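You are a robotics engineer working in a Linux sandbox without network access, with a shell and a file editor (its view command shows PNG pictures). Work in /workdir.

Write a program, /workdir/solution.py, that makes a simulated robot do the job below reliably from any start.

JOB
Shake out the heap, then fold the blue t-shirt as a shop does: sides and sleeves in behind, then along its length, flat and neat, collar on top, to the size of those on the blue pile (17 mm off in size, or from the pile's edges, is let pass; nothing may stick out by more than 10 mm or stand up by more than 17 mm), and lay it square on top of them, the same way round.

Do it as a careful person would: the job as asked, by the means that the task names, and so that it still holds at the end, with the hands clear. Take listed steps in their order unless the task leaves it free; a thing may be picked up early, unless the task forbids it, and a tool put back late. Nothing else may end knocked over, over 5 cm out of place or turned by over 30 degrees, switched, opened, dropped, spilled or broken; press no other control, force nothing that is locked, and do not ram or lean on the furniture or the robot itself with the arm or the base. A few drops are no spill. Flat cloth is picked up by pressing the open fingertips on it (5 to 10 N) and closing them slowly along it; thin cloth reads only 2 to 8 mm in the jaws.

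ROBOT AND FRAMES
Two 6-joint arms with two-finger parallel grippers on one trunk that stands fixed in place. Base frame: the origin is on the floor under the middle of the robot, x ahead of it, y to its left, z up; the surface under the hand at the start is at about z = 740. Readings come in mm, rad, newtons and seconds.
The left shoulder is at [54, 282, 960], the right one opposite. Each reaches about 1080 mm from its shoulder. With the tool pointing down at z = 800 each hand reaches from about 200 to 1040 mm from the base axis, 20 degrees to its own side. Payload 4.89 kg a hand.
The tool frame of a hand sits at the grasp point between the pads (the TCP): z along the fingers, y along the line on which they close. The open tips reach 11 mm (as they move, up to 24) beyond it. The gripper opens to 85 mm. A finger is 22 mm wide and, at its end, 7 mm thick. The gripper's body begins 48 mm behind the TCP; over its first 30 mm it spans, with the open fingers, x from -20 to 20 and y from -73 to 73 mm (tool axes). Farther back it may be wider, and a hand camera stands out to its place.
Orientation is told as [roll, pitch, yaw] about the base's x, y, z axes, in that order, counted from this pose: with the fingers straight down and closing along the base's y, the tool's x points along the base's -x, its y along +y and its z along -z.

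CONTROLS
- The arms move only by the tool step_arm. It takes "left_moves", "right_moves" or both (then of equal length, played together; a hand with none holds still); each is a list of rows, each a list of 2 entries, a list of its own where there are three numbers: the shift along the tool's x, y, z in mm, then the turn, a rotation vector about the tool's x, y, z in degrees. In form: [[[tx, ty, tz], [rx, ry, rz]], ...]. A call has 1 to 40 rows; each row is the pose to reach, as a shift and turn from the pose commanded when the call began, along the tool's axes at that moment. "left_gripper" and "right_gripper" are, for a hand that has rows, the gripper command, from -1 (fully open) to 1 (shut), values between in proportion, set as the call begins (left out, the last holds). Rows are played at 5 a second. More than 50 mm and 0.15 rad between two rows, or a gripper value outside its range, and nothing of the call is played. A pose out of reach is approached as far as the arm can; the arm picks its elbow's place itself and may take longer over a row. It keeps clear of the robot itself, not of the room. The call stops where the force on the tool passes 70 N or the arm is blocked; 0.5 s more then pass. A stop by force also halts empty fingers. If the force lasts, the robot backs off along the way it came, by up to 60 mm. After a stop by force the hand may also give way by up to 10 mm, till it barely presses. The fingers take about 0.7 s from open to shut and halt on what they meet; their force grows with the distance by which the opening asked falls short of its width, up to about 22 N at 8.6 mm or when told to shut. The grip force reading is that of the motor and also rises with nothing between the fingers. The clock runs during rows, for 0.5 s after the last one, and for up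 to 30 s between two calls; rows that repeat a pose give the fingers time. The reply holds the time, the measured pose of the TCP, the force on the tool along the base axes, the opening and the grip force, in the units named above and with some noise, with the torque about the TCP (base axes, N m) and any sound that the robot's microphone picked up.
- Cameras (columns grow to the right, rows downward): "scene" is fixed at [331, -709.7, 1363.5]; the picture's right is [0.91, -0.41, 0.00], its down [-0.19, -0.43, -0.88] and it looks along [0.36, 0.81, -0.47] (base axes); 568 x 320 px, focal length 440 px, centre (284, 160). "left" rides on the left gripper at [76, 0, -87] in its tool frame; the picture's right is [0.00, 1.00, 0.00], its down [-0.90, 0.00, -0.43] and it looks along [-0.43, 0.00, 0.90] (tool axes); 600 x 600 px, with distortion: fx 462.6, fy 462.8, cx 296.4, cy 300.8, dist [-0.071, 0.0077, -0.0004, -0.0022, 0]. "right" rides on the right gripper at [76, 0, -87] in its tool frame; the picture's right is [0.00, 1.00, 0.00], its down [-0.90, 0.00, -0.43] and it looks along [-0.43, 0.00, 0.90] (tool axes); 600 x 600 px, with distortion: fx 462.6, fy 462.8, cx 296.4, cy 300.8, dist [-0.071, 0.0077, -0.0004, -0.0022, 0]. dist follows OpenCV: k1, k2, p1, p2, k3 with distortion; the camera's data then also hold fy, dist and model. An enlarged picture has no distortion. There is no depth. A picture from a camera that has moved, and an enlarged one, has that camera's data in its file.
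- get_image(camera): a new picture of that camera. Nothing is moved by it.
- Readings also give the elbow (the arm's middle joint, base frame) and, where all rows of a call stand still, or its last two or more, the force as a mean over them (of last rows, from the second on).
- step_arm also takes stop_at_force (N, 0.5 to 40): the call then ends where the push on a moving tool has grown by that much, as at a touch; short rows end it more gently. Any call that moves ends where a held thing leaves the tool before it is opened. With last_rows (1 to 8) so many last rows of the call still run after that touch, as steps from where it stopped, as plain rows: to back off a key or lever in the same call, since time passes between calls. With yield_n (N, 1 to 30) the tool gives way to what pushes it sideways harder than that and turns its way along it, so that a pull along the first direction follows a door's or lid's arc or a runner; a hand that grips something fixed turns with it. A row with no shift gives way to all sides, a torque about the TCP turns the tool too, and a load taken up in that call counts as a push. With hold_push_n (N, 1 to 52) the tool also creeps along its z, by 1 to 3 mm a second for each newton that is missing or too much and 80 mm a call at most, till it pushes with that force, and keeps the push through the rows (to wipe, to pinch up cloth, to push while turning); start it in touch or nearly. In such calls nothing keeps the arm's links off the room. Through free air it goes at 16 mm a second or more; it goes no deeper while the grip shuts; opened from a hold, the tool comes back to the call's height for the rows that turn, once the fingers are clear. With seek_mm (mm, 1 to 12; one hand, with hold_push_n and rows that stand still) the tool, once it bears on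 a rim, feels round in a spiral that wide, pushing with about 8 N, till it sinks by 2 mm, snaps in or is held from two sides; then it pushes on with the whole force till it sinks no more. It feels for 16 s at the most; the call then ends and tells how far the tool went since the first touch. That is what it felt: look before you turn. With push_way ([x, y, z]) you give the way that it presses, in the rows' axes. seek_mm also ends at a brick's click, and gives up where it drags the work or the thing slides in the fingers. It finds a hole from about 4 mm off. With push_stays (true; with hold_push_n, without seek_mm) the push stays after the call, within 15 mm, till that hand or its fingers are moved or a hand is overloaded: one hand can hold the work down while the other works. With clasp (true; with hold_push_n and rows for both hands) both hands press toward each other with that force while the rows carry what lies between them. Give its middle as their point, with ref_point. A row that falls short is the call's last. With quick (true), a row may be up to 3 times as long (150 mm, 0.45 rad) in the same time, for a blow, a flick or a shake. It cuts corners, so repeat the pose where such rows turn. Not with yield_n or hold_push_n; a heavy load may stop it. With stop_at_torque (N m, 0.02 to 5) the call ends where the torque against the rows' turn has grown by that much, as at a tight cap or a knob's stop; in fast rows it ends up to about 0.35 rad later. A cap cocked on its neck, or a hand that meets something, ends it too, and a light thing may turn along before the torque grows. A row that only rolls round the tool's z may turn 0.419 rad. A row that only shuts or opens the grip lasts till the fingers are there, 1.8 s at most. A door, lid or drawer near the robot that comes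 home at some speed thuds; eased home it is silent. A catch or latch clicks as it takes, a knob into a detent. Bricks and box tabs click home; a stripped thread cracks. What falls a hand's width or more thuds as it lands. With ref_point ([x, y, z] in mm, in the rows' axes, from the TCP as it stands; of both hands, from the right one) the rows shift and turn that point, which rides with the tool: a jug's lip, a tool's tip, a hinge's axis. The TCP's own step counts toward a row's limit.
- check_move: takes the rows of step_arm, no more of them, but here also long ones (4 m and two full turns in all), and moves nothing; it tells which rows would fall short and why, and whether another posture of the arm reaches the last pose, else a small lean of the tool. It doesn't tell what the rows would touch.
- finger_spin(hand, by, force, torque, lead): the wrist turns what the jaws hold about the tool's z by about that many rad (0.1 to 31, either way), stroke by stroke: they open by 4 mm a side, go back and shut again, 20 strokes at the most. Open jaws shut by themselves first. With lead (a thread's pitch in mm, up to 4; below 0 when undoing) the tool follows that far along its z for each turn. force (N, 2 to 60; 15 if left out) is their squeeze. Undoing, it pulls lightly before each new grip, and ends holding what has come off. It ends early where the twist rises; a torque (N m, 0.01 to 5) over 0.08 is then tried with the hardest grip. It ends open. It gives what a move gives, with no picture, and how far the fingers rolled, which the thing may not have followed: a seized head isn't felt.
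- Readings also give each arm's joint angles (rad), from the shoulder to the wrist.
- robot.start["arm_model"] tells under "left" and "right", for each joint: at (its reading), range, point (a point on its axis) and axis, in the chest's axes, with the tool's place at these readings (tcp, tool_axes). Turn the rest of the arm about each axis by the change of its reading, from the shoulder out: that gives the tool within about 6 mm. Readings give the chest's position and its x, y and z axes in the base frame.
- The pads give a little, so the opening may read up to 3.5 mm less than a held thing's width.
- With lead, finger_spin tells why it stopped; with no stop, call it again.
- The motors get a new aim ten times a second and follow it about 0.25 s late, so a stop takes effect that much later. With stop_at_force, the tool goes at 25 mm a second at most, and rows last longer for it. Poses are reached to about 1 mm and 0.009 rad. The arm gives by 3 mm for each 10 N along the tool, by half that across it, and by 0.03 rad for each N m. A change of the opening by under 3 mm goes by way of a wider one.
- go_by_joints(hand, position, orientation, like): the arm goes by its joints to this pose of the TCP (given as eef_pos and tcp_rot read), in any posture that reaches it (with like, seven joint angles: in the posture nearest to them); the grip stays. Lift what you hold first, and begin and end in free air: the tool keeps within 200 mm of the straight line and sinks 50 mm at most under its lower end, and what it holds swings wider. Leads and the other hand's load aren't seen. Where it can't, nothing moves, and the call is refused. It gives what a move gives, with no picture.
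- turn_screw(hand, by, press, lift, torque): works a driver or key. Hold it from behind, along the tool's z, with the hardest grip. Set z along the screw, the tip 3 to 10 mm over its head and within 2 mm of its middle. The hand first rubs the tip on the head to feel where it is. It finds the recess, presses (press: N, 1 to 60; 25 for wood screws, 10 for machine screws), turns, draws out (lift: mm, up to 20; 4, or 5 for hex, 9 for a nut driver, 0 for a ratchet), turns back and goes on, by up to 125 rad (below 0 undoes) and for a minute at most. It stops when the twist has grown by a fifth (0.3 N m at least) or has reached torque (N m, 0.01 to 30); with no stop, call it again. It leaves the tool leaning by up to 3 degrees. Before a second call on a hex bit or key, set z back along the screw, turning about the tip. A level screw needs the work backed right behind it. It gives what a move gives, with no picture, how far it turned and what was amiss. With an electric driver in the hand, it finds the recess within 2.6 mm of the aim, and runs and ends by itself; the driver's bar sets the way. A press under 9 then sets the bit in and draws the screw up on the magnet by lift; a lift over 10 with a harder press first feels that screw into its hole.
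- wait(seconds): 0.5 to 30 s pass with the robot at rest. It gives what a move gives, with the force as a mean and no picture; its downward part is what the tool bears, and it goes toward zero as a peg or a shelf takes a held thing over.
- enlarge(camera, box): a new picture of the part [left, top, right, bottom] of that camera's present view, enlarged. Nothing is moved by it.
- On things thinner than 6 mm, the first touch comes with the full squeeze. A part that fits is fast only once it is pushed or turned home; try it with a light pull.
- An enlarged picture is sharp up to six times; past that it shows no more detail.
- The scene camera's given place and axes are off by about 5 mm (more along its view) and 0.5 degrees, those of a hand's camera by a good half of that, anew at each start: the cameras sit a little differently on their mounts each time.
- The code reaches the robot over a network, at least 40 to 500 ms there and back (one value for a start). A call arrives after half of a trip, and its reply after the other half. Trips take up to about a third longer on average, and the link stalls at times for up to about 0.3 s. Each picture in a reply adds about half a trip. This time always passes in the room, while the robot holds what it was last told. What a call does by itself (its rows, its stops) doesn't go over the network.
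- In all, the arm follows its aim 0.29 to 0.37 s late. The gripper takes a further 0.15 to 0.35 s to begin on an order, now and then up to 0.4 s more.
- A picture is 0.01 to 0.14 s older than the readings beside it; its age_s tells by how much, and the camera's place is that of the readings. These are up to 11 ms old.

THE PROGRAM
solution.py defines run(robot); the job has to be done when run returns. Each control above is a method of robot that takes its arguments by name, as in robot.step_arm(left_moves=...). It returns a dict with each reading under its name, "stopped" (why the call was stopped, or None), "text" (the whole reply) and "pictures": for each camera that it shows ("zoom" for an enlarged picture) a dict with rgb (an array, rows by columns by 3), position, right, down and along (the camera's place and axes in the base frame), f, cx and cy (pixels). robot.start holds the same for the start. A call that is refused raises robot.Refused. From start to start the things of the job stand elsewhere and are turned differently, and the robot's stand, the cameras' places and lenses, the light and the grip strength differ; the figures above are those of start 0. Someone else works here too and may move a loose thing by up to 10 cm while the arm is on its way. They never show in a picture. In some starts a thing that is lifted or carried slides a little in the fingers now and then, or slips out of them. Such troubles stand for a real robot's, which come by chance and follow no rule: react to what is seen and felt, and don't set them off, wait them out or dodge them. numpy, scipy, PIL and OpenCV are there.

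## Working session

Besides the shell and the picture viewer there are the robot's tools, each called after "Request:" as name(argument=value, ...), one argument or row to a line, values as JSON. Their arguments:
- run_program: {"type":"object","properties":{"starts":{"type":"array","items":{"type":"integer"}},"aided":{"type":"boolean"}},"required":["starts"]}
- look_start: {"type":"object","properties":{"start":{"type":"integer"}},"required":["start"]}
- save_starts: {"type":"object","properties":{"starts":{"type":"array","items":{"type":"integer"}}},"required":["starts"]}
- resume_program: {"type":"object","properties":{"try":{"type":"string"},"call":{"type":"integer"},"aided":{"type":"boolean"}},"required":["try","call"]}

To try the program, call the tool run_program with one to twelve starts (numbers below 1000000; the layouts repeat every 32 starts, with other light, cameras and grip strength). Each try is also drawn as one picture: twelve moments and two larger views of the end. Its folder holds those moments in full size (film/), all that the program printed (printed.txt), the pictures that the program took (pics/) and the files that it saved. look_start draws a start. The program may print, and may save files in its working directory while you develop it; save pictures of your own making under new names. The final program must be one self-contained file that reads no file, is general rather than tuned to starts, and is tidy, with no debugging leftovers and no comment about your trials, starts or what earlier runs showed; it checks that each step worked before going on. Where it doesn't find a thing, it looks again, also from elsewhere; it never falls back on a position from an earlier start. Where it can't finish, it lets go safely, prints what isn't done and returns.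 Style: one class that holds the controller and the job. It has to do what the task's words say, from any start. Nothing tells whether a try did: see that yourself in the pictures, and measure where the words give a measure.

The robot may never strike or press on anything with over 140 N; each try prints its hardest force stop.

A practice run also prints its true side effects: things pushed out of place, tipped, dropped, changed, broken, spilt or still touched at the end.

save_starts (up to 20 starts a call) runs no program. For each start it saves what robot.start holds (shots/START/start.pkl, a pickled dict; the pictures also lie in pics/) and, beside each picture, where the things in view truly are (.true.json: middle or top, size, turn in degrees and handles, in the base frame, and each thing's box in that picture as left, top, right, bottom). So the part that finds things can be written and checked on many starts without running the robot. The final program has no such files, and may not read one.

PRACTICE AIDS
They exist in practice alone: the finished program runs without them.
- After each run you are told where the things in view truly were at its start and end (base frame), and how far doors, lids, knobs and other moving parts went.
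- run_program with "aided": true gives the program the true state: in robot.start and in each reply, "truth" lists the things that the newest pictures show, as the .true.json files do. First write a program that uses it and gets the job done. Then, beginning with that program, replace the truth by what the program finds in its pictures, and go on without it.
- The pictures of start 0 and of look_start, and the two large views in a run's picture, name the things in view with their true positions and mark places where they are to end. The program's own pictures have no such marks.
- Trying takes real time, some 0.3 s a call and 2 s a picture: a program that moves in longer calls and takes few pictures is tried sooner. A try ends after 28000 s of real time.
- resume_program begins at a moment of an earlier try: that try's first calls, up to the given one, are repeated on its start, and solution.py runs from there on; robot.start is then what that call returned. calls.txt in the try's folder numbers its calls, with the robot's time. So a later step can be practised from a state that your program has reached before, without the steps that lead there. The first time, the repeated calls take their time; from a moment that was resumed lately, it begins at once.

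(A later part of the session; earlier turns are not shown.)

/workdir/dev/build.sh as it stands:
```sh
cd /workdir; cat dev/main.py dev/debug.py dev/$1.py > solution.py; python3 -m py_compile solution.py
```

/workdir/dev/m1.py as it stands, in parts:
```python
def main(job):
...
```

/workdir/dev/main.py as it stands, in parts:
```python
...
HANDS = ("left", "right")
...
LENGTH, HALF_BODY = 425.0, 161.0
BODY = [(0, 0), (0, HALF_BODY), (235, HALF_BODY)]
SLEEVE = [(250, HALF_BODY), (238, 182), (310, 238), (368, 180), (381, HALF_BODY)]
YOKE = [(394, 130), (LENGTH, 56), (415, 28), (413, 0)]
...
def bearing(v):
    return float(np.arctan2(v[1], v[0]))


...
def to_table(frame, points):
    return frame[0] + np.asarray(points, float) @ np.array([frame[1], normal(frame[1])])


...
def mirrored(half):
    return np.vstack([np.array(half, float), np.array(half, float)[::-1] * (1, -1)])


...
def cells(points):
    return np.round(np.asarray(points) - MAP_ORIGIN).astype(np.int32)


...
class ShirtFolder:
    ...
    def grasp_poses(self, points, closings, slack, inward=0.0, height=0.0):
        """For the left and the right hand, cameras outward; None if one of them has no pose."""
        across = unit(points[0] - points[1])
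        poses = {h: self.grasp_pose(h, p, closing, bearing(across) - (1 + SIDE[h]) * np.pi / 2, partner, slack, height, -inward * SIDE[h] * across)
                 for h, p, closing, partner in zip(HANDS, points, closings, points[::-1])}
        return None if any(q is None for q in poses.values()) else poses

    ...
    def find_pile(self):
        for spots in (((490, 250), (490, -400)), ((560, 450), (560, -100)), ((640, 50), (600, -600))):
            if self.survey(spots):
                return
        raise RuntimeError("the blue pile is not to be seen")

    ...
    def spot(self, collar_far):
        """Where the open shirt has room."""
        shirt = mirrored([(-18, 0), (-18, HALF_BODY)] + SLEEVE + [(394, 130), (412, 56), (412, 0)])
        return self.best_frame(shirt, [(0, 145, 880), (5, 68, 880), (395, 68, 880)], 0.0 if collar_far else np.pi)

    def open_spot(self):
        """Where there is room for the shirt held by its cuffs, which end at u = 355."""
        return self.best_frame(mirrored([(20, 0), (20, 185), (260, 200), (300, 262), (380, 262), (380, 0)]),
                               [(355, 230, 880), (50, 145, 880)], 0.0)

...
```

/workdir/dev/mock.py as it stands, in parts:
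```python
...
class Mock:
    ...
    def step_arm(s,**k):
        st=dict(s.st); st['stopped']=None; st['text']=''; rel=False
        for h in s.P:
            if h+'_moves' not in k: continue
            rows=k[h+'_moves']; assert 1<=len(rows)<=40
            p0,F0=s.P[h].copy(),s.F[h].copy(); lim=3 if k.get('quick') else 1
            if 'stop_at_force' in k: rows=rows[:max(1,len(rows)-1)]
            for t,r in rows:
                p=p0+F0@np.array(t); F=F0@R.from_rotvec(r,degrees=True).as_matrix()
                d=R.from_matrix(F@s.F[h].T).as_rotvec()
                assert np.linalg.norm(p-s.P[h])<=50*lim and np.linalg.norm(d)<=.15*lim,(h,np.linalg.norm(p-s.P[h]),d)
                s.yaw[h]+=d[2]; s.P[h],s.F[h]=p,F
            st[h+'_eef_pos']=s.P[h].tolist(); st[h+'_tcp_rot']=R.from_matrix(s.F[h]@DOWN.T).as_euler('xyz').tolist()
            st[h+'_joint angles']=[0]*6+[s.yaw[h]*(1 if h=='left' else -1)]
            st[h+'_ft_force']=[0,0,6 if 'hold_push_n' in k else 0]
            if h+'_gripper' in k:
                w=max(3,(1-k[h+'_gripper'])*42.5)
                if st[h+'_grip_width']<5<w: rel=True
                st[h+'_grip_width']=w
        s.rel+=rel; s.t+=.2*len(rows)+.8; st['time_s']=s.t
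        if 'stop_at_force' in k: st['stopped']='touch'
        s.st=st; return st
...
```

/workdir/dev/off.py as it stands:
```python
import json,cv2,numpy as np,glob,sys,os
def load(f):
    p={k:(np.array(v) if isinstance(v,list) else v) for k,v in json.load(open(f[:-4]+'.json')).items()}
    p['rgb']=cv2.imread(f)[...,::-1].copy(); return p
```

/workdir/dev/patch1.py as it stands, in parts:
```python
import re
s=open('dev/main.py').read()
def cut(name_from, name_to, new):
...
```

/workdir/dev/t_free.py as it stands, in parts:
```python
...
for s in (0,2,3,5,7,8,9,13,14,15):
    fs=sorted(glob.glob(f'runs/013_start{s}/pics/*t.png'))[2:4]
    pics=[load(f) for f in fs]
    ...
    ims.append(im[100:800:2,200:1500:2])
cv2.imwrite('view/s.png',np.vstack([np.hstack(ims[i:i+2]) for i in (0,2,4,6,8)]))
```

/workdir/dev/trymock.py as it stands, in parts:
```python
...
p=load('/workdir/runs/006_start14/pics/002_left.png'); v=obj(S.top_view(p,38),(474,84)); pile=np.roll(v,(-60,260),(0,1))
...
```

```bash
cd /workdir; sed -i "s/st\[h+'_grip_width'\]=w$/st[h+'_grip_width']=w; st[h+'_finger_force']=20/" dev/mock.py; python3 dev/trymock.py 2>&1 | grep -v changed | cut -c1-180 | tail -22
cat > dev/t_plan.py <<'E'
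import sys,pickle,time; sys.path.insert(0,'dev')
from off import *
exec(open('dev/main.py').read())
class R: start=pickle.load(open('shots/0/start.pkl','rb'))
ims=[]
for s in (0,2,5,7,9,13,14,15):
    J=ShirtFolder(R); fs=sorted(glob.glob(f'runs/013_start{s}/pics/*t.png'))[2:4]
    pics=dict(zip(HANDS,[load(f) for f in fs]))
    J.move=lambda *a,**k:True; J.picture=lambda h:pics[h]; V=[]; J.show_survey=lambda v,f:V.extend(v)
    J.find_pile(); t=time.time()
    sp=[J.spot(False),J.spot(True),J.open_spot()]
    im=np.where(V[1]>0,V[1],V[0])[...,::-1].copy(); im[J.room<=0]//=3
    for f,sh,col in zip(sp,[mirrored(BODY+SLEEVE+YOKE)]*2+[mirrored([(50,160),(280,160),(355,245)])],[(0,255,255),(0,255,0),(255,0,255)]):
        cv2.polylines(im,[cells(to_table(f,sh))[:,::-1].copy()],1,col,2)
    ims.append(im[100:800:2,200:1750:2])
    print(s,[(f[0].tolist(),round(np.degrees(bearing(f[1])))) for f in sp],round(time.time()-t,1))
    for f in sp[:2]:
        o=[]
        for u,v,inw in ((6,145,0),(374,165,0),(6,68,.15),(400,68,.15)):
            g=J.grasp_poses(sorted(to_table(f,[(u,v),(u,-v)]),key=lambda p:-p[1]),[f[1]]*2,0.3,inw)
            o.append(None if g is None else [(round(q[3],1),round(np.linalg.norm(q[4:]),2)) for q in g.values()])
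        print('    ',str(o).replace('np.float64',''))
cv2.imwrite('view/s.png',np.vstack([np.hstack(ims[i:i+2]) for i in (0,2,4,6)]))
E
python3 dev/t_plan.py
```

```text
[122s r16 c71] pinched l:[430, 500, 400] L0.00 F[0, 0, 0] w36.0 g20 r:[386, 171, 4] L0.00 F[0, 0, 6] w3 g20
    view 6 c 76 origin [178.0, -276.0]
    sides [73.61 83.42] [-151.3  -223.94] widths [224.91 307.36]
[141s r18 c82] pinched l:[683, 43, 8] L0.15 F[0, 0, 6] w3 g20 r:[683, -97, 8] L0.15 F[0, 0, 6] w3 g20
    hem fold [-8.75  6.41] 423.08 382.33
    pile [414.99 350.22] -12.88
    view 7 c 89 origin [176.0, -349.0]
    packet 416.6 185.14
[163s r19 c94] pinched l:[668, -43, 14] L0.00 F[0, 0, 6] w3 g20 r:[430, -500, 400] L0.00 F[0, 0, 0] w50.0 g20
[173s r19 c96] on pile l:[228, 393, 62] L0.38 F[0, 0, 0] w3 g20 r:[430, -500, 400] L0.00 F[0, 0, 0] w50.0 g20
    view 8 c 100 origin [115.0, 50.0]
    finale from c 101
Traceback (most recent call last):
  File "<string>", line 959, in run
  File "<string>", line 971, in main
  File "<string>", line 950, in finale
  File "<string>", line 896, in call
  File "/workdir/dev/mock.py", line 35, in get_image
    F,P=s.F[camera],s.P[camera]
        ~~~^^^^^^^^
KeyError: 'scene'
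[191s r20 c109] end l:[430, 500, 400] L0.00 F[0, 0, 0] w85.0 g20 r:[430, -500, 400] L0.00 F[0, 0, 0] w85.0 g20
0 [([708.0, -388.0], -168), ([316.0, -388.0], 0), ([292.0, -420.0], 0)] 1.5
     [[((-1.4), (0.02)), ((1.8), (0.0))], [((-1.1), (0.08)), ((1.8), (0.0))], [((-1.4), (0.31)), ((1.8), (0.15))], [((-1.4), (0.31)), ((1.8), (0.15))]]
     [[((-1.6), (0.1)), ((1.6), (0.0))], [((-1.6), (0.0)), ((1.6), (0.0))], [((-1.6), (0.35)), ((1.6), (0.15))], [((-1.6), (0.49)), ((1.6), (0.15))]]
2 [([740.0, -380.0], -164), ([364.0, -428.0], 8), ([324.0, -460.0], 0)] 1.5
     [[((-1.3), (0.06)), ((1.9), (0.0))], [((-1.0), (0.04)), ((1.9), (0.0))], [((-1.3), (0.37)), ((1.9), (0.15))], [((-1.0), (0.07)), ((1.9), (0.15))]]
     [[((-1.4), (0.04)), ((1.7), (0.0))], [((-1.4), (0.02)), ((1.7), (0.0))], [((-1.4), (0.33)), ((1.7), (0.15))], [((-1.4), (0.53)), ((1.7), (0.15))]]
5 [([700.0, -52.0], -160), ([308.0, -108.0], 0), ([292.0, -132.0], 0)] 1.7
     [[((-1.2), (0.0)), ((1.9), (0.0))], [((-0.9), (0.0)), ((1.9), (0.0))], [((-1.2), (0.15)), ((2.2), (0.15))], [((-1.2), (0.15)), ((1.9), (0.15))]]
     [[((-1.6), (0.0)), ((1.6), (0.0))], [((-1.6), (0.0)), ((1.9), (0.0))], [((-1.6), (0.15)), ((1.6), (0.15))], [((-1.6), (0.15)), ((1.6), (0.15))]]
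7 [([660.0, -300.0], -168), ([260.0, -316.0], 0), ([244.0, -340.0], -4)] 1.5
     [[((-1.4), (0.0)), ((1.8), (0.0))], [((-1.4), (0.28)), ((1.8), (0.0))], [((-1.4), (0.15)), ((1.8), (0.15))], [((-1.4), (0.15)), ((1.8), (0.29))]]
     [[((-1.6), (0.04)), ((1.6), (0.46))], [((-1.6), (0.0)), ((1.6), (0.0))], [((-1.6), (0.27)), ((1.6), (0.47))], [((-1.3), (0.15)), ((1.6), (0.15))]]
9 [([692.0, 36.0], -168), ([308.0, 20.0], 0), ([284.0, -20.0], 0)] 1.1
     [[((-1.4), (0.0)), ((1.8), (0.0))], [((-1.1), (0.0)), ((1.8), (0.0))], [((-1.4), (0.15)), ((1.8), (0.15))], [((-1.4), (0.15)), ((1.8), (0.15))]]
     [[((-1.6), (0.0)), ((1.6), (0.0))], [((-1.6), (0.0)), ((1.9), (0.0))], [((-1.6), (0.15)), ((1.6), (0.15))], [((-1.9), (0.15)), ((1.6), (0.15))]]
13 [([660.0, -340.0], -168), ([268.0, -340.0], 0), ([252.0, -364.0], -4)] 1.2
     [[((-1.4), (0.0)), ((1.8), (0.0))], [((-1.4), (0.48)), ((1.5), (0.0))], [((-1.4), (0.15)), ((1.8), (0.15))], [((-1.4), (0.07)), ((1.8), (0.17))]]
     [[((-1.6), (0.12)), ((1.6), (0.32))], [((-1.6), (0.0)), ((1.6), (0.0))], [((-1.6), (0.41)), ((1.6), (0.53))], [((-1.6), (0.15)), ((1.6), (0.15))]]
14 [([748.0, -244.0], -164), ([356.0, -284.0], 0), ([332.0, -284.0], 0)] 1.4
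     [[((-1.3), (0.0)), ((1.9), (0.0))], [((-1.0), (0.0)), ((1.9), (0.0))], [((-1.3), (0.15)), ((1.9), (0.15))], [((-1.0), (0.15)), ((1.9), (0.15))]]
     [[((-1.6), (0.0)), ((1.6), (0.0))], [((-1.9), (0.0)), ((1.9), (0.0))], [((-1.6), (0.15)), ((1.6), (0.15))], [((-1.6), (0.23)), ((1.6), (0.15))]]
15 [([708.0, -268.0], -160), ([316.0, -324.0], -4), ([300.0, -348.0], 0)] 1.5
     [[((-1.2), (0.0)), ((1.9), (0.0))], [((-0.9), (0.16)), ((1.9), (0.0))], [((-1.2), (0.15)), ((1.9), (0.15))], [((-1.2), (0.23)), ((1.9), (0.15))]]
     [[((-1.6), (0.0)), ((1.5), (0.04))], [((-1.6), (0.0)), ((1.2), (0.0))], [((-1.6), (0.15)), ((1.5), (0.01))], [((-1.6), (0.37)), ((1.5), (0.15))]]
```

View /workdir/view/s.png

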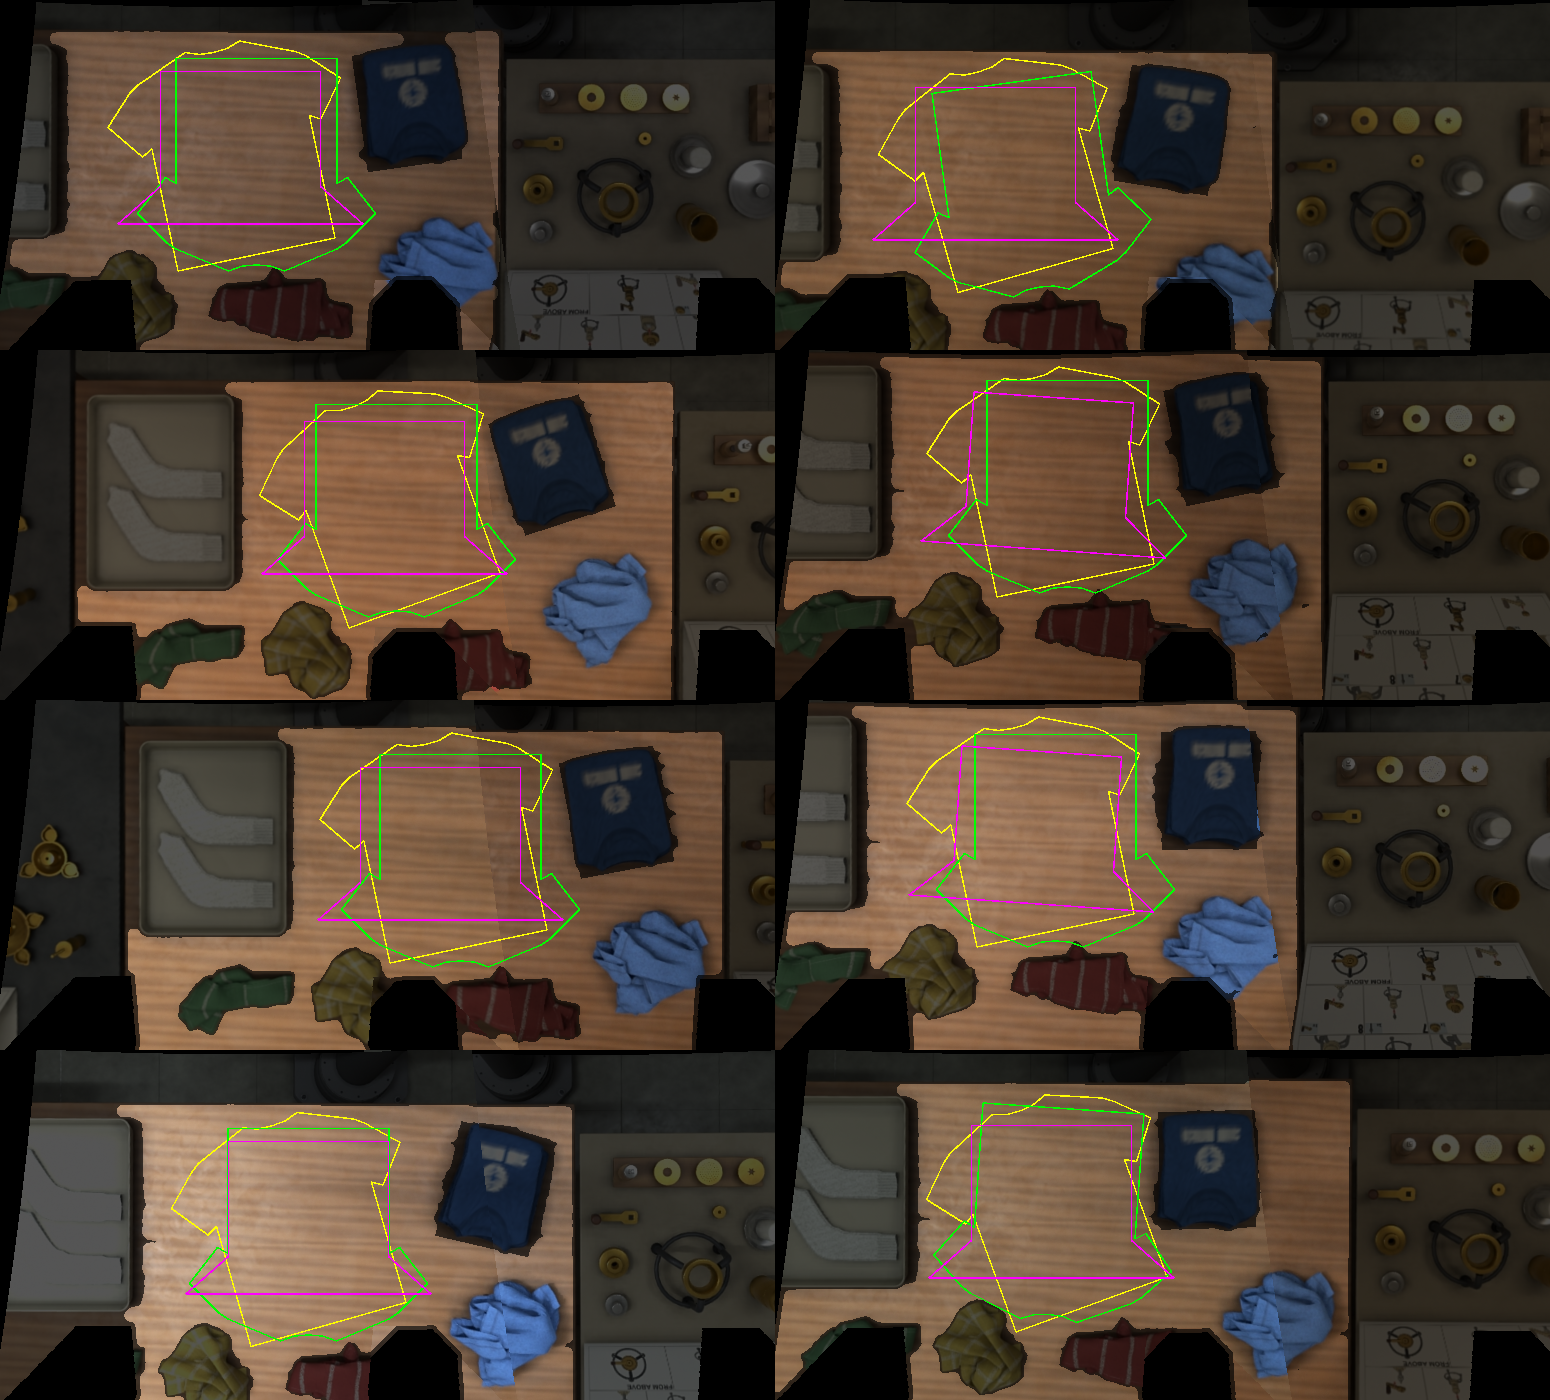

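```bash
cd /workdir; python3 - <<'E'
s=open('dev/main.py').read()
a="shirt = mirrored([(-18, 0), (-18, HALF_BODY)] + SLEEVE + [(394, 130), (412, 56), (412, 0)])"
assert a in s
s=s.replace(a,"shirt = mirrored([(-18, 0), (-18, HALF_BODY), (225, HALF_BODY), (238, 195), (285, 245), (325, 255), (394, 130), (412, 56), (412, 0)])")
open('dev/main.py','w').write(s)
E
bash dev/build.sh m1
```

```text
(no output)
```

Request:
run_program(
  starts=[0,2,35,37,39,41,13,14,15,10],
  aided=true,
)

```text
start 0: the program ran to its end; ended at 281 s after 121 calls; force stops 0; side effects: none; picture: runs/016_start0/film.png
truly, at the start (base frame, mm): blue t-shirt middle [725.0, -27.0, 768.0], its own corners (two of the hem, then the upper outer ends) [[663.0, -6.0, 742.0], [687.0, -94.0, 742.0], [716.0, -123.0, 741.0], [686.0, 58.0, 741.0]], the middle of its top edge [824.0, -53.0, 742.0], 20% lying open; three-legged press stand middle [588.0, 325.0, 787.0], turned -90.0 degrees; brass press cap middle [574.0, 175.0, 757.0], turned 90.0 degrees; steel piston middle [659.0, 180.0, 755.0], turned 90.0 degrees; leaflet middle [833.0, 325.0, 873.0], turned -90.0 degrees; press crank middle [484.0, 176.0, 765.0], turned -90.0 degrees; threaded spindle middle [394.0, 200.0, 796.0], turned 90.0 degrees; brass thumb nut middle [474.0, 385.0, 747.0], turned 90.0 degrees; wide-holed die middle [394.0, 279.0, 763.0], turned 90.0 degrees; rice dough roll middle [509.0, 480.0, 771.0], turned 90.0 degrees; fine-holed die middle [394.0, 361.0, 763.0], turned 90.0 degrees; wooden die board middle [394.0, 325.0, 758.0], turned -90.0 degrees; small steel saucer middle [509.0, 480.0, 745.0], turned 90.0 degrees; star die middle [394.0, 443.0, 763.0], turned 90.0 degrees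; red tea towel middle [809.0, -341.0, 760.0], its own corners [[735.0, -352.0, 741.0], [830.0, -455.0, 741.0], [864.0, -275.0, 767.0], [818.0, -196.0, 741.0]], 19% lying open; tiffin fork middle [456.0, 618.0, 811.0], turned -90.0 degrees
truly, at the end (base frame, mm): blue t-shirt middle [381.0, -75.0, 795.0], its own corners (two of the hem, then the upper outer ends) [[422.0, 43.0, 759.0], [522.0, -133.0, 793.0], [412.0, -43.0, 804.0], [410.0, -120.0, 794.0]], the middle of its top edge [486.0, -21.0, 785.0], 28% lying open; tiffin fork middle [456.0, 618.0, 811.0], turned -90.0 degrees; wooden cutlery block middle [424.0, 620.0, 758.0], turned -90.0 degrees; fine-holed die middle [394.0, 361.0, 763.0], turned 90.0 degrees; small steel saucer middle [509.0, 480.0, 745.0], turned 90.0 degrees; three-legged press stand middle [588.0, 325.0, 787.0], turned -90.0 degrees

start 2: the program ran to its end; ended at 248 s after 112 calls; force stops 0; side effects: none; picture: runs/016_start2/film.png
truly, at the start (base frame, mm): blue t-shirt middle [785.0, -20.0, 768.0], its own corners (two of the hem, then the upper outer ends) [[724.0, 5.0, 742.0], [743.0, -85.0, 742.0], [771.0, -115.0, 741.0], [749.0, 67.0, 741.0]], the middle of its top edge [882.0, -50.0, 742.0], 20% lying open; three-legged press stand middle [638.0, 325.0, 787.0], turned -90.0 degrees; threaded spindle middle [444.0, 200.0, 796.0], turned 90.0 degrees; brass press cap middle [624.0, 175.0, 757.0], turned 90.0 degrees; press crank middle [534.0, 176.0, 765.0], turned -90.0 degrees; wide-holed die middle [444.0, 279.0, 763.0], turned 90.0 degrees; steel piston middle [709.0, 180.0, 755.0], turned 90.0 degrees; brass thumb nut middle [524.0, 385.0, 747.0], turned 90.0 degrees; fine-holed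 die middle [444.0, 361.0, 763.0], turned 90.0 degrees; red tea towel middle [859.0, -341.0, 760.0], its own corners [[785.0, -351.0, 741.0], [880.0, -455.0, 741.0], [914.0, -275.0, 767.0], [868.0, -196.0, 741.0]], 19% lying open; wooden die board middle [444.0, 325.0, 758.0], turned -90.0 degrees; folded blue t-shirt middle [462.0, -110.0, 771.0], turned -100.0 degrees; leaflet middle [883.0, 325.0, 873.0], turned -90.0 degrees; rice dough roll middle [559.0, 480.0, 771.0], turned 90.0 degrees; folded blue t-shirt middle [472.0, -113.0, 750.0], turned -103.0 degrees; star die middle [444.0, 443.0, 763.0], turned 90.0 degrees
truly, at the end (base frame, mm): blue t-shirt middle [462.0, -110.0, 799.0], its own corners (two of the hem, then the upper outer ends) [[558.0, -24.0, 773.0], [565.0, -184.0, 776.0], [582.0, -193.0, 767.0], [407.0, -91.0, 787.0]], the middle of its top edge [538.0, -127.0, 784.0], 29% lying open; tiffin fork middle [506.0, 618.0, 811.0], turned -90.0 degrees; star die middle [444.0, 443.0, 763.0], turned 90.0 degrees; rice dough roll middle [559.0, 480.0, 771.0], turned 90.0 degrees; fine-holed die middle [444.0, 361.0, 763.0], turned 90.0 degrees; wooden cutlery block middle [474.0, 620.0, 758.0], turned -90.0 degrees; small steel saucer middle [559.0, 480.0, 745.0], turned 90.0 degrees; brass thumb nut middle [524.0, 385.0, 747.0], turned 90.0 degrees

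start 35: the program ran to its end; ended at 230 s after 97 calls; force stops 0; side effects: none; picture: runs/016_start35/film.png
truly, at the start (base frame, mm): blue t-shirt middle [713.0, 9.0, 768.0], its own corners (two of the hem, then the upper outer ends) [[653.0, 36.0, 742.0], [668.0, -55.0, 742.0], [694.0, -86.0, 741.0], [682.0, 97.0, 741.0]], the middle of its top edge [808.0, -27.0, 742.0], 20% lying open; three-legged press stand middle [588.0, 375.0, 787.0], turned -90.0 degrees; brass press cap middle [574.0, 225.0, 757.0], turned 90.0 degrees; folded blue t-shirt middle [413.0, -64.0, 771.0], turned -92.0 degrees; steel piston middle [659.0, 230.0, 755.0], turned 90.0 degrees; leaflet middle [833.0, 375.0, 873.0], turned -90.0 degrees; threaded spindle middle [394.0, 250.0, 796.0], turned 90.0 degrees; folded blue t-shirt middle [423.0, -63.0, 750.0], turned -95.0 degrees; press crank middle [484.0, 226.0, 765.0], turned -90.0 degrees; red tea towel middle [809.0, -292.0, 760.0], its own corners [[735.0, -302.0, 741.0], [830.0, -405.0, 741.0], [864.0, -225.0, 767.0], [818.0, -146.0, 741.0]], 19% lying open; wide-holed die middle [394.0, 329.0, 763.0], turned 90.0 degrees; brass thumb nut middle [474.0, 435.0, 747.0], turned 90.0 degrees; fine-holed die middle [394.0, 411.0, 763.0], turned 90.0 degrees; rice dough roll middle [509.0, 530.0, 771.0], turned 90.0 degrees; wooden die board middle [394.0, 375.0, 758.0], turned -90.0 degrees; small steel saucer middle [509.0, 530.0, 745.0], turned 90.0 degrees
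truly, at the end (base frame, mm): blue t-shirt middle [391.0, -56.0, 797.0], its own corners (two of the hem, then the upper outer ends) [[484.0, 20.0, 789.0], [499.0, -145.0, 792.0], [404.0, -19.0, 798.0], [407.0, -98.0, 786.0]], the middle of its top edge [500.0, -53.0, 783.0], 27% lying open; tiffin fork middle [456.0, 668.0, 811.0], turned -90.0 degrees; rice dough roll middle [509.0, 530.0, 771.0], turned 90.0 degrees; star die middle [394.0, 493.0, 763.0], turned 90.0 degrees; fine-holed die middle [394.0, 411.0, 763.0], turned 90.0 degrees; brass thumb nut middle [474.0, 435.0, 747.0], turned 90.0 degrees; three-legged press stand middle [588.0, 375.0, 787.0], turned -90.0 degrees; small steel saucer middle [509.0, 530.0, 745.0], turned 90.0 degrees; wide-holed die middle [394.0, 329.0, 763.0], turned 90.0 degrees; wooden die board middle [394.0, 375.0, 758.0], turned -90.0 degrees; wooden cutlery block middle [424.0, 670.0, 758.0], turned -90.0 degrees; threaded spindle middle [394.0, 250.0, 796.0], turned 90.0 degrees

start 37: the program ran to its end; ended at 199 s after 95 calls; force stops 0; side effects: none; picture: runs/016_start37/film.png
truly, at the start (base frame, mm): blue t-shirt middle [705.0, 296.0, 768.0], its own corners (two of the hem, then the upper outer ends) [[640.0, 302.0, 742.0], [685.0, 222.0, 742.0], [720.0, 201.0, 741.0], [646.0, 369.0, 741.0]], the middle of its top edge [807.0, 295.0, 742.0], 20% lying open; folded blue t-shirt middle [424.0, 197.0, 771.0], turned -73.0 degrees; threaded spindle middle [394.0, 550.0, 796.0], turned 90.0 degrees; folded blue t-shirt middle [433.0, 208.0, 750.0], turned -75.0 degrees; press crank middle [484.0, 526.0, 765.0], turned -90.0 degrees; brass press cap middle [574.0, 525.0, 757.0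], turned 90.0 degrees; wide-holed die middle [394.0, 629.0, 763.0], turned 90.0 degrees; steel piston middle [659.0, 530.0, 755.0], turned 90.0 degrees; three-legged press stand middle [588.0, 675.0, 787.0], turned -90.0 degrees; wooden die board middle [394.0, 675.0, 758.0], turned -90.0 degrees; red tea towel middle [809.0, 8.0, 760.0], its own corners [[735.0, -2.0, 741.0], [830.0, -105.0, 741.0], [864.0, 75.0, 767.0], [818.0, 154.0, 741.0]], 19% lying open
truly, at the end (base frame, mm): blue t-shirt middle [423.0, 205.0, 801.0], its own corners (two of the hem, then the upper outer ends) [[494.0, 262.0, 795.0], [555.0, 171.0, 777.0], [412.0, 201.0, 802.0], [418.0, 272.0, 794.0]], the middle of its top edge [515.0, 242.0, 785.0], 26% lying open; white sock middle [432.0, -581.0, 748.0], its own corners (two of the hem, then the upper outer ends) [[345.0, -679.0, 751.0], [481.0, -616.0, 749.0], [491.0, -457.0, 750.0], [440.0, -457.0, 751.0]], the middle of its top edge [417.0, -592.0, 748.0], 100% lying open; cream laundry tray middle [479.0, -572.0, 757.0], turned -90.0 degrees; white sock middle [557.0, -581.0, 748.0], its own corners (two of the hem, then the upper outer ends) [[470.0, -678.0, 751.0], [607.0, -615.0, 749.0], [616.0, -457.0, 749.0], [565.0, -457.0, 751.0]], the middle of its top edge [543.0, -592.0, 748.0], 100% lying open

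start 39: the program ran to its end; ended at 221 s after 92 calls; force stops 0; side effects: none; picture: runs/016_start39/film.png
truly, at the start (base frame, mm): blue t-shirt middle [678.0, 44.0, 768.0], its own corners (two of the hem, then the upper outer ends) [[615.0, 62.0, 742.0], [644.0, -25.0, 742.0], [674.0, -52.0, 741.0], [634.0, 127.0, 741.0]], the middle of its top edge [778.0, 24.0, 742.0], 20% lying open; red tea towel middle [759.0, -241.0, 760.0], its own corners [[685.0, -252.0, 741.0], [780.0, -355.0, 741.0], [814.0, -175.0, 767.0], [768.0, -96.0, 741.0]], 19% lying open; steel piston middle [609.0, 280.0, 755.0], turned 90.0 degrees; leaflet middle [783.0, 425.0, 873.0], turned -90.0 degrees; brass press cap middle [524.0, 275.0, 757.0], turned 90.0 degrees; three-legged press stand middle [538.0, 425.0, 787.0], turned -90.0 degrees; yellow napkin middle [753.0, -526.0, 760.0], its own corners [[736.0, -458.0, 741.0], [796.0, -555.0, 741.0], [794.0, -615.0, 741.0], [668.0, -503.0, 741.0]], 23% lying open; press crank middle [434.0, 276.0, 765.0], turned -90.0 degrees; threaded spindle middle [344.0, 300.0, 796.0], turned 90.0 degrees; wide-holed die middle [344.0, 379.0, 763.0], turned 90.0 degrees; brass thumb nut middle [424.0, 485.0, 747.0], turned 90.0 degrees
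truly, at the end (base frame, mm): blue t-shirt middle [522.0, -335.0, 746.0], its own corners (two of the hem, then the upper outer ends) [[362.0, -146.0, 743.0], [321.0, -458.0, 743.0], [593.0, -588.0, 751.0], [578.0, -124.0, 741.0]], the middle of its top edge [499.0, -363.0, 743.0], 67% lying open; folded blue t-shirt middle [377.0, -8.0, 771.0], turned -80.0 degrees; folded blue t-shirt middle [388.0, 4.0, 750.0], turned -83.0 degrees; red tea towel middle [759.0, -241.0, 760.0], its own corners [[685.0, -252.0, 741.0], [780.0, -355.0, 741.0], [814.0, -175.0, 767.0], [768.0, -96.0, 741.0]], 19% lying open

start 41: the program ran to its end; ended at 234 s after 98 calls; force stops 0; side effects: none; picture: runs/016_start41/film.png
truly, at the start (base frame, mm): blue t-shirt middle [711.0, 397.0, 768.0], its own corners (two of the hem, then the upper outer ends) [[652.0, 425.0, 742.0], [665.0, 334.0, 742.0], [690.0, 302.0, 741.0], [682.0, 485.0, 741.0]], the middle of its top edge [806.0, 360.0, 742.0], 20% lying open; threaded spindle middle [394.0, 650.0, 796.0], turned 90.0 degrees; folded blue t-shirt middle [419.0, 328.0, 771.0], turned -80.0 degrees; press crank middle [484.0, 626.0, 765.0], turned -90.0 degrees; folded blue t-shirt middle [430.0, 340.0, 750.0], turned -83.0 degrees; brass press cap middle [574.0, 625.0, 757.0], turned 90.0 degrees; wide-holed die middle [394.0, 729.0, 763.0], turned 90.0 degrees; steel piston middle [659.0, 630.0, 755.0], turned 90.0 degrees; wooden die board middle [394.0, 775.0, 758.0], turned -90.0 degrees; three-legged press stand middle [588.0, 775.0, 787.0], turned -90.0 degrees
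truly, at the end (base frame, mm): blue t-shirt middle [418.0, 331.0, 795.0], its own corners (two of the hem, then the upper outer ends) [[521.0, 369.0, 783.0], [475.0, 263.0, 786.0], [397.0, 336.0, 809.0], [533.0, 423.0, 747.0]], the middle of its top edge [519.0, 316.0, 789.0], 31% lying open; white sock middle [432.0, -481.0, 748.0], its own corners (two of the hem, then the upper outer ends) [[345.0, -579.0, 751.0], [481.0, -516.0, 749.0], [491.0, -357.0, 750.0], [440.0, -357.0, 751.0]], the middle of its top edge [417.0, -492.0, 748.0], 100% lying open; cream laundry tray middle [479.0, -472.0, 757.0], turned -90.0 degrees; press crank middle [484.0, 626.0, 765.0], turned -90.0 degrees; folded blue t-shirt middle [419.0, 328.0, 771.0], turned -80.0 degrees; white sock middle [557.0, -481.0, 748.0], its own corners (two of the hem, then the upper outer ends) [[470.0, -578.0, 751.0], [607.0, -515.0, 749.0], [616.0, -357.0, 749.0], [565.0, -357.0, 751.0]], the middle of its top edge [543.0, -492.0, 748.0], 100% lying open; folded blue t-shirt middle [430.0, 340.0, 750.0], turned -83.0 degrees

start 13: the program ran to its end; ended at 225 s after 99 calls; force stops 0; side effects: none; picture: runs/016_start13/film.png
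truly, at the start (base frame, mm): blue t-shirt middle [687.0, -16.0, 768.0], its own corners (two of the hem, then the upper outer ends) [[623.0, -2.0, 742.0], [656.0, -87.0, 742.0], [688.0, -113.0, 741.0], [638.0, 64.0, 741.0]], the middle of its top edge [788.0, -31.0, 742.0], 21% lying open; red tea towel middle [759.0, -291.0, 760.0], its own corners [[685.0, -302.0, 741.0], [780.0, -405.0, 741.0], [814.0, -225.0, 767.0], [768.0, -146.0, 741.0]], 19% lying open; three-legged press stand middle [538.0, 375.0, 787.0], turned -90.0 degrees; brass press cap middle [524.0, 225.0, 757.0], turned 90.0 degrees; steel piston middle [609.0, 230.0, 755.0], turned 90.0 degrees; press crank middle [434.0, 226.0, 765.0], turned -90.0 degrees; threaded spindle middle [344.0, 250.0, 796.0], turned 90.0 degrees; leaflet middle [783.0, 375.0, 873.0], turned -90.0 degrees; yellow napkin middle [753.0, -576.0, 760.0], its own corners [[736.0, -508.0, 741.0], [796.0, -605.0, 741.0], [794.0, -665.0, 741.0], [668.0, -553.0, 741.0]], 23% lying open; wide-holed die middle [344.0, 329.0, 763.0], turned 90.0 degrees; brass thumb nut middle [424.0, 435.0, 747.0], turned 90.0 degrees; wooden die board middle [344.0, 375.0, 758.0], turned -90.0 degrees; fine-holed die middle [344.0, 411.0, 763.0], turned 90.0 degrees; rice dough roll middle [459.0, 530.0, 771.0], turned 90.0 degrees; small steel saucer middle [459.0, 530.0, 745.0], turned 90.0 degrees; star die middle [344.0, 493.0, 763.0], turned 90.0 degrees
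truly, at the end (base frame, mm): blue t-shirt middle [509.0, -387.0, 747.0], its own corners (two of the hem, then the upper outer ends) [[426.0, -426.0, 744.0], [600.0, -630.0, 761.0], [313.0, -494.0, 751.0], [630.0, -148.0, 755.0]], the middle of its top edge [402.0, -252.0, 750.0], 65% lying open; yellow napkin middle [753.0, -576.0, 760.0], its own corners [[736.0, -508.0, 741.0], [796.0, -605.0, 741.0], [794.0, -665.0, 741.0], [668.0, -553.0, 741.0]], 23% lying open; red tea towel middle [759.0, -291.0, 760.0], its own corners [[685.0, -302.0, 741.0], [780.0, -405.0, 741.0], [814.0, -225.0, 767.0], [768.0, -146.0, 741.0]], 19% lying open; green face cloth middle [736.0, -831.0, 758.0], its own corners [[702.0, -733.0, 741.0], [747.0, -811.0, 741.0], [822.0, -875.0, 741.0], [709.0, -890.0, 741.0]], 24% lying open; folded blue t-shirt middle [378.0, -34.0, 771.0], turned -91.0 degrees; folded blue t-shirt middle [388.0, -31.0, 750.0], turned -93.0 degrees; cream laundry tray middle [429.0, -872.0, 757.0], turned -90.0 degrees; steel piston middle [609.0, 230.0, 755.0], turned 90.0 degrees

start 14: the program ran to its end; ended at 207 s after 93 calls; force stops 0; side effects: none; picture: runs/016_start14/film.png
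truly, at the start (base frame, mm): blue t-shirt middle [755.0, 112.0, 768.0], its own corners (two of the hem, then the upper outer ends) [[693.0, 132.0, 742.0], [718.0, 44.0, 742.0], [748.0, 16.0, 741.0], [714.0, 196.0, 741.0]], the middle of its top edge [854.0, 89.0, 742.0], 21% lying open; three-legged press stand middle [638.0, 475.0, 787.0], turned -90.0 degrees; brass press cap middle [624.0, 325.0, 757.0], turned 90.0 degrees; steel piston middle [709.0, 330.0, 755.0], turned 90.0 degrees; press crank middle [534.0, 326.0, 765.0], turned -90.0 degrees; leaflet middle [883.0, 475.0, 873.0], turned -90.0 degrees; brass thumb nut middle [524.0, 535.0, 747.0], turned 90.0 degrees; small steel saucer middle [559.0, 630.0, 745.0], turned 90.0 degrees; folded blue t-shirt middle [474.0, 84.0, 771.0], turned -104.0 degrees; folded blue t-shirt middle [484.0, 84.0, 750.0], turned -107.0 degrees
truly, at the end (base frame, mm): blue t-shirt middle [464.0, 91.0, 799.0], its own corners (two of the hem, then the upper outer ends) [[551.0, 142.0, 792.0], [547.0, 24.0, 783.0], [551.0, -43.0, 759.0], [418.0, 99.0, 787.0]], the middle of its top edge [558.0, 52.0, 783.0], 27% lying open

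start 15: the program ran to its end; ended at 242 s after 115 calls; force stops 0; side effects: none; picture: runs/016_start15/film.png
truly, at the start (base frame, mm): blue t-shirt middle [733.0, 114.0, 768.0], its own corners (two of the hem, then the upper outer ends) [[669.0, 129.0, 742.0], [701.0, 43.0, 742.0], [732.0, 17.0, 741.0], [686.0, 194.0, 741.0]], the middle of its top edge [833.0, 97.0, 742.0], 20% lying open; three-legged press stand middle [588.0, 475.0, 787.0], turned -90.0 degrees; folded blue t-shirt middle [436.0, -43.0, 771.0], turned -89.0 degrees; threaded spindle middle [394.0, 350.0, 796.0], turned 90.0 degrees; brass press cap middle [574.0, 325.0, 757.0], turned 90.0 degrees; folded blue t-shirt middle [446.0, -39.0, 750.0], turned -92.0 degrees; press crank middle [484.0, 326.0, 765.0], turned -90.0 degrees; wide-holed die middle [394.0, 429.0, 763.0], turned 90.0 degrees; steel piston middle [659.0, 330.0, 755.0], turned 90.0 degrees; brass thumb nut middle [474.0, 535.0, 747.0], turned 90.0 degrees; fine-holed die middle [394.0, 511.0, 763.0], turned 90.0 degrees; red tea towel middle [809.0, -192.0, 760.0], its own corners [[735.0, -202.0, 741.0], [830.0, -305.0, 741.0], [864.0, -125.0, 767.0], [818.0, -46.0, 741.0]], 19% lying open; wooden die board middle [394.0, 475.0, 758.0], turned -90.0 degrees; leaflet middle [833.0, 475.0, 873.0], turned -90.0 degrees; rice dough roll middle [509.0, 630.0, 771.0], turned 90.0 degrees; star die middle [394.0, 593.0, 763.0], turned 90.0 degrees
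truly, at the end (base frame, mm): blue t-shirt middle [410.0, -36.0, 799.0], its own corners (two of the hem, then the upper outer ends) [[475.0, 45.0, 794.0], [494.0, -105.0, 799.0], [483.0, -82.0, 790.0], [415.0, -23.0, 797.0]], the middle of its top edge [521.0, -31.0, 783.0], 27% lying open; threaded spindle middle [394.0, 350.0, 796.0], turned 90.0 degrees; fine-holed die middle [394.0, 511.0, 763.0], turned 90.0 degrees; three-legged press stand middle [588.0, 475.0, 787.0], turned -90.0 degrees; wide-holed die middle [394.0, 429.0, 763.0], turned 90.0 degrees; wooden die board middle [394.0, 475.0, 758.0], turned -90.0 degrees

start 10: the program ran to its end; ended at 288 s after 121 calls; force stops 0; side effects: none; picture: runs/016_start10/film.png
truly, at the start (base frame, mm): blue t-shirt middle [668.0, 106.0, 768.0], its own corners (two of the hem, then the upper outer ends) [[603.0, 114.0, 742.0], [644.0, 32.0, 742.0], [678.0, 10.0, 741.0], [612.0, 180.0, 741.0]], the middle of its top edge [769.0, 101.0, 742.0], 20% lying open; red tea towel middle [759.0, -192.0, 760.0], its own corners [[685.0, -202.0, 741.0], [780.0, -305.0, 741.0], [814.0, -125.0, 767.0], [768.0, -46.0, 741.0]], 19% lying open; folded blue t-shirt middle [370.0, 79.0, 771.0], turned -87.0 degrees; brass press cap middle [524.0, 325.0, 757.0], turned 90.0 degrees; threaded spindle middle [344.0, 350.0, 796.0], turned 90.0 degrees; press crank middle [434.0, 326.0, 765.0], turned -90.0 degrees; folded blue t-shirt middle [382.0, 85.0, 750.0], turned -89.0 degrees; steel piston middle [609.0, 330.0, 755.0], turned 90.0 degrees; three-legged press stand middle [538.0, 475.0, 787.0], turned -90.0 degrees; wide-holed die middle [344.0, 429.0, 763.0], turned 90.0 degrees
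truly, at the end (base frame, mm): blue t-shirt middle [340.0, 83.0, 796.0], its own corners (two of the hem, then the upper outer ends) [[433.0, 180.0, 778.0], [466.0, 7.0, 788.0], [385.0, 86.0, 802.0], [320.0, 76.0, 801.0]], the middle of its top edge [444.0, 78.0, 789.0], 28% lying open; threaded spindle middle [344.0, 350.0, 796.0], turned 90.0 degrees; wooden die board middle [344.0, 475.0, 758.0], turned -90.0 degrees; press crank middle [434.0, 326.0, 765.0], turned -90.0 degrees
```

```bash
cd /workdir; cat > dev/strip.py <<'E'
import sys,cv2,glob,numpy as np
# strip.py out size first last run starts...   (rows of top views, cropped; negative = from the end)
out,size,a,b,run=sys.argv[1],int(sys.argv[2]),int(sys.argv[3]),int(sys.argv[4]),sys.argv[5]
rows=[]
for s in sys.argv[6:]:
    fs=sorted(glob.glob(f'runs/{run}_start{s}/top*.png'))[a:b or None]; row=[]
    for f in fs:
        im=cv2.imread(f); g=im.astype(int); m=np.uint8((g[...,0]>1.15*g[...,2]+3))
        n,l,st,_=cv2.connectedComponentsWithStats(m); k=1+st[1:,4].argmax()
        h=int(min(300,max(150,max(st[k,2:4])/2+22)))
        im=cv2.resize(im[300-h:300+h,300-h:300+h],(size,size),interpolation=cv2.INTER_AREA if 2*h>size else cv2.INTER_CUBIC)
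        im=np.uint8(np.clip(im*(150/max(60,np.median(g[...,0][l==k]))),0,255))
        cv2.putText(im,f'{s}:{f[-6:-4]}',(3,14),0,0.5,(0,255,255),1); row.append(im)
    rows.append(row)
if max(map(len,rows))==1: rows=[[r[0] for r in rows[i:i+4]] for i in range(0,len(rows),4)]
n=max(map(len,rows))
cv2.imwrite(out,np.vstack([np.hstack(r+[np.zeros((size,size,3),'u1')]*(n-len(r))) for r in rows]))
E
python3 dev/strip.py view/m.png 235 -5 0 016 0 2 35 37 41 14 15 10
```

```text
(no output)
```

View /workdir/view/m.png

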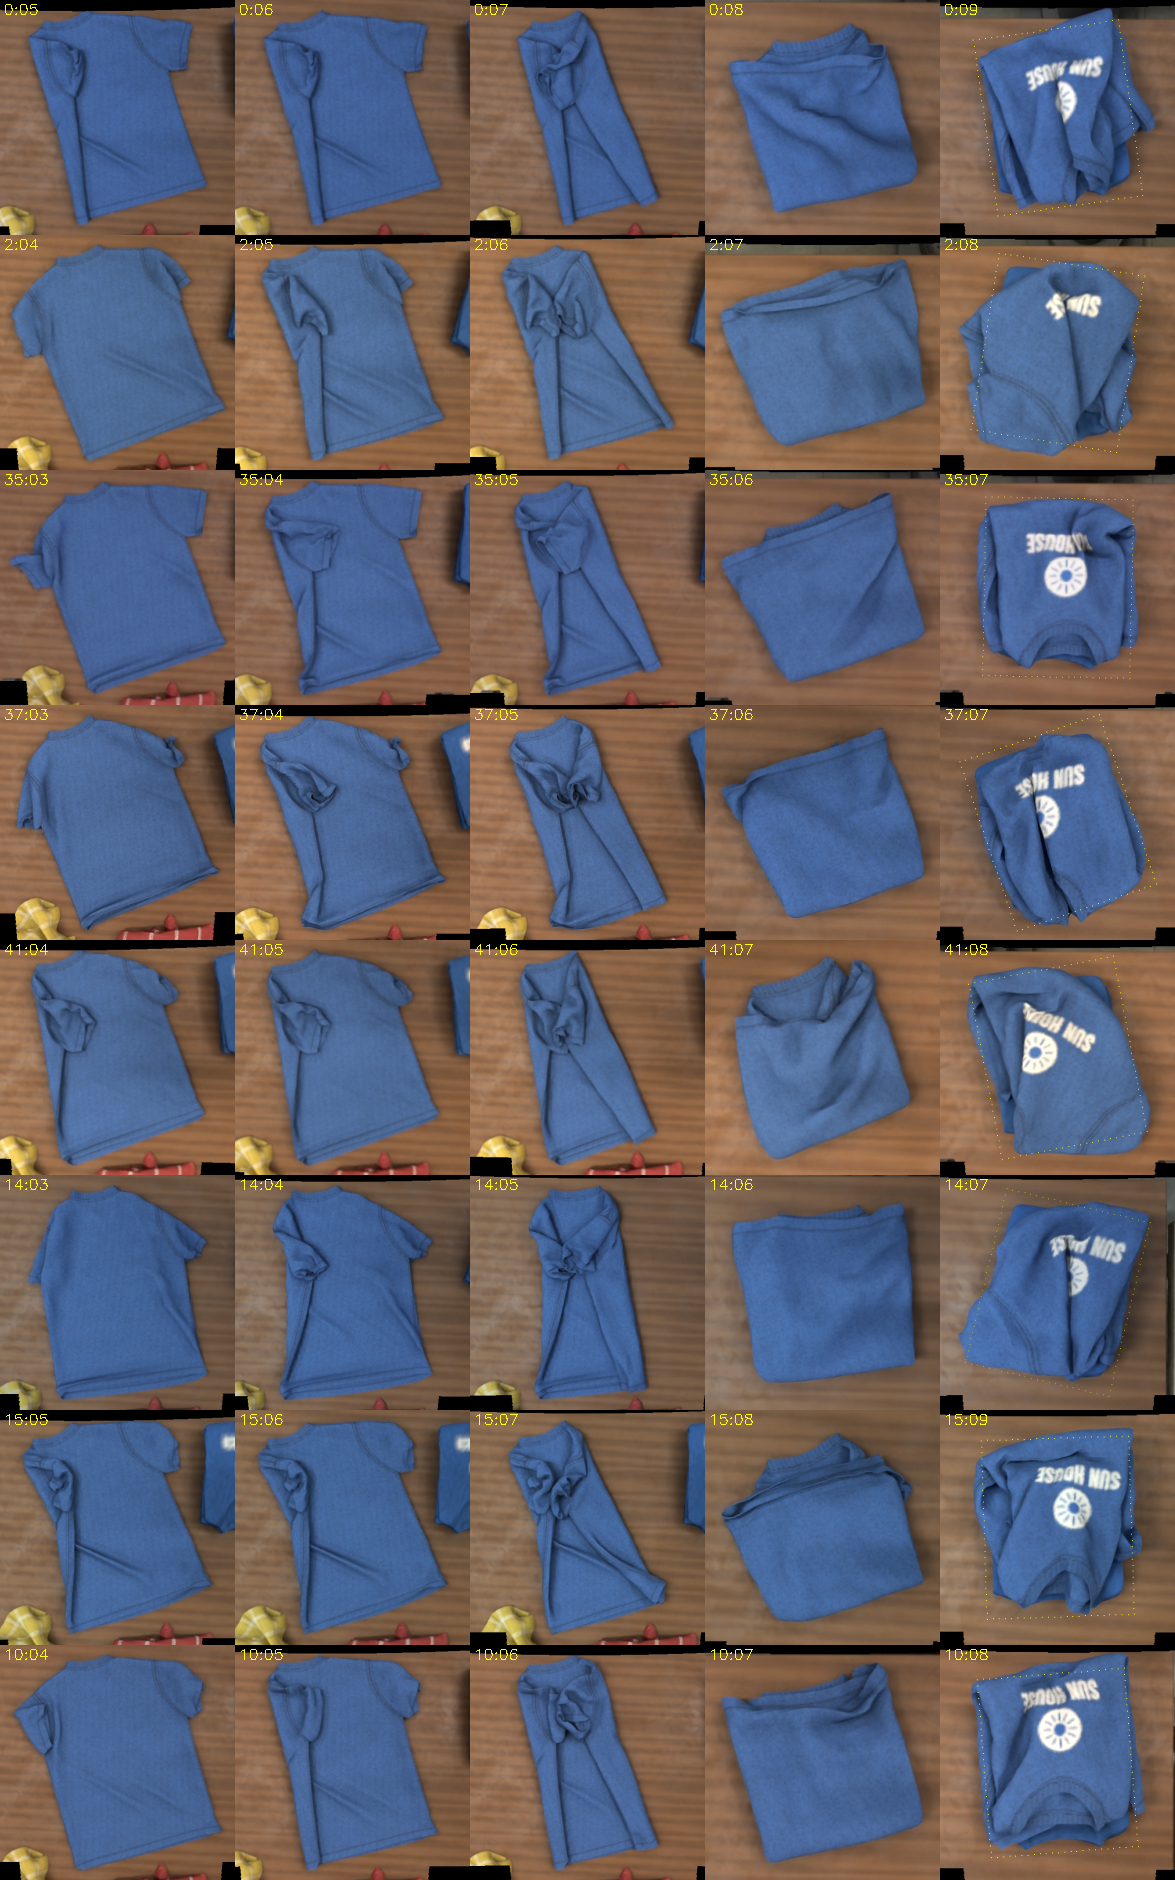

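```bash
cd /workdir; python3 dev/strip.py view/m.png 200 1 7 016 0 2 35 37 39 41 13 14 15 10; for s in 0 2 35 37 39 41 13 14 15 10; do echo "== $s: $(grep -o 'step [a-z ]* \|put down\|anew\|SHORT c [0-9]* [a-zA-Z].\{60\}\|taut [0-9]*\|truth top [0-9]*' runs/016_start$s/log.txt | grep -v 'force on the\|the force' | sed 's/truth top /h/; s/step //; s/stopped in row//' | cut -c1-62 | tr '\n' ' ')"; done
```

```text
== 0: h73 anew taut 467 taut 473 tips  h30 taut 316 hem  h38 taut 320 hem  h30 h39 h39 h47 h59 anew anew h98 h98 
== 2: h73 taut 483 taut 489 tips  h40 taut 323 hem  h33 taut 318 hem  h30 h48 h46 h46 h92 h92 
== 35: h73 anew taut 472 taut 478 tips  h29 taut 320 hem  h31 h38 h36 h39 h102 h102 
== 37: h73 anew taut 484 taut 492 tips  h31 taut 324 hem  h40 h44 h52 h44 h97 h97 
== 39: h73 anew taut 488 taut 493 tips  h26 SHORT c 31 None ["right hand out of reach, approached as far a hem  h26 SHORT c 39 None ["right hand out of reach, approached as far a hem  h26 SHORT c 47 None ["right hand out of reach, approached as far a hem  h26 taut 471 taut 478 tips  h31 SHORT c 74 None ["right hand out of reach, approached as far a hem  h31 SHORT c 82 None ["right hand out of reach, approached as far a hem  h31 SHORT c 90 None ["right hand out of reach, approached as far a hem  
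== 41: h73 anew taut 473 taut 480 tips  h30 taut 324 hem  h36 h44 h44 h44 h55 h91 h91 
== 13: h73 anew taut 478 taut 485 tips  h31 taut 328 SHORT c 37  22 (left hand): the arm was blocked (arm near  put down hem  h39 anew taut 500 taut 500 tips  h29 taut 500 taut 500 tips  h32 taut 500 taut 500 tips  
== 14: h73 taut 481 taut 488 tips  h31 taut 326 hem  h31 h41 h43 h39 h88 h88 
== 15: h73 anew taut 459 taut 465 tips  h28 taut 327 hem  h29 taut 315 hem  h24 h38 h38 h50 h50 h92 h92 
== 10: h73 anew taut 490 taut 497 tips  h26 taut 320 hem  h28 taut 317 hem  h27 h37 h38 h43 anew anew h94 h94 
```

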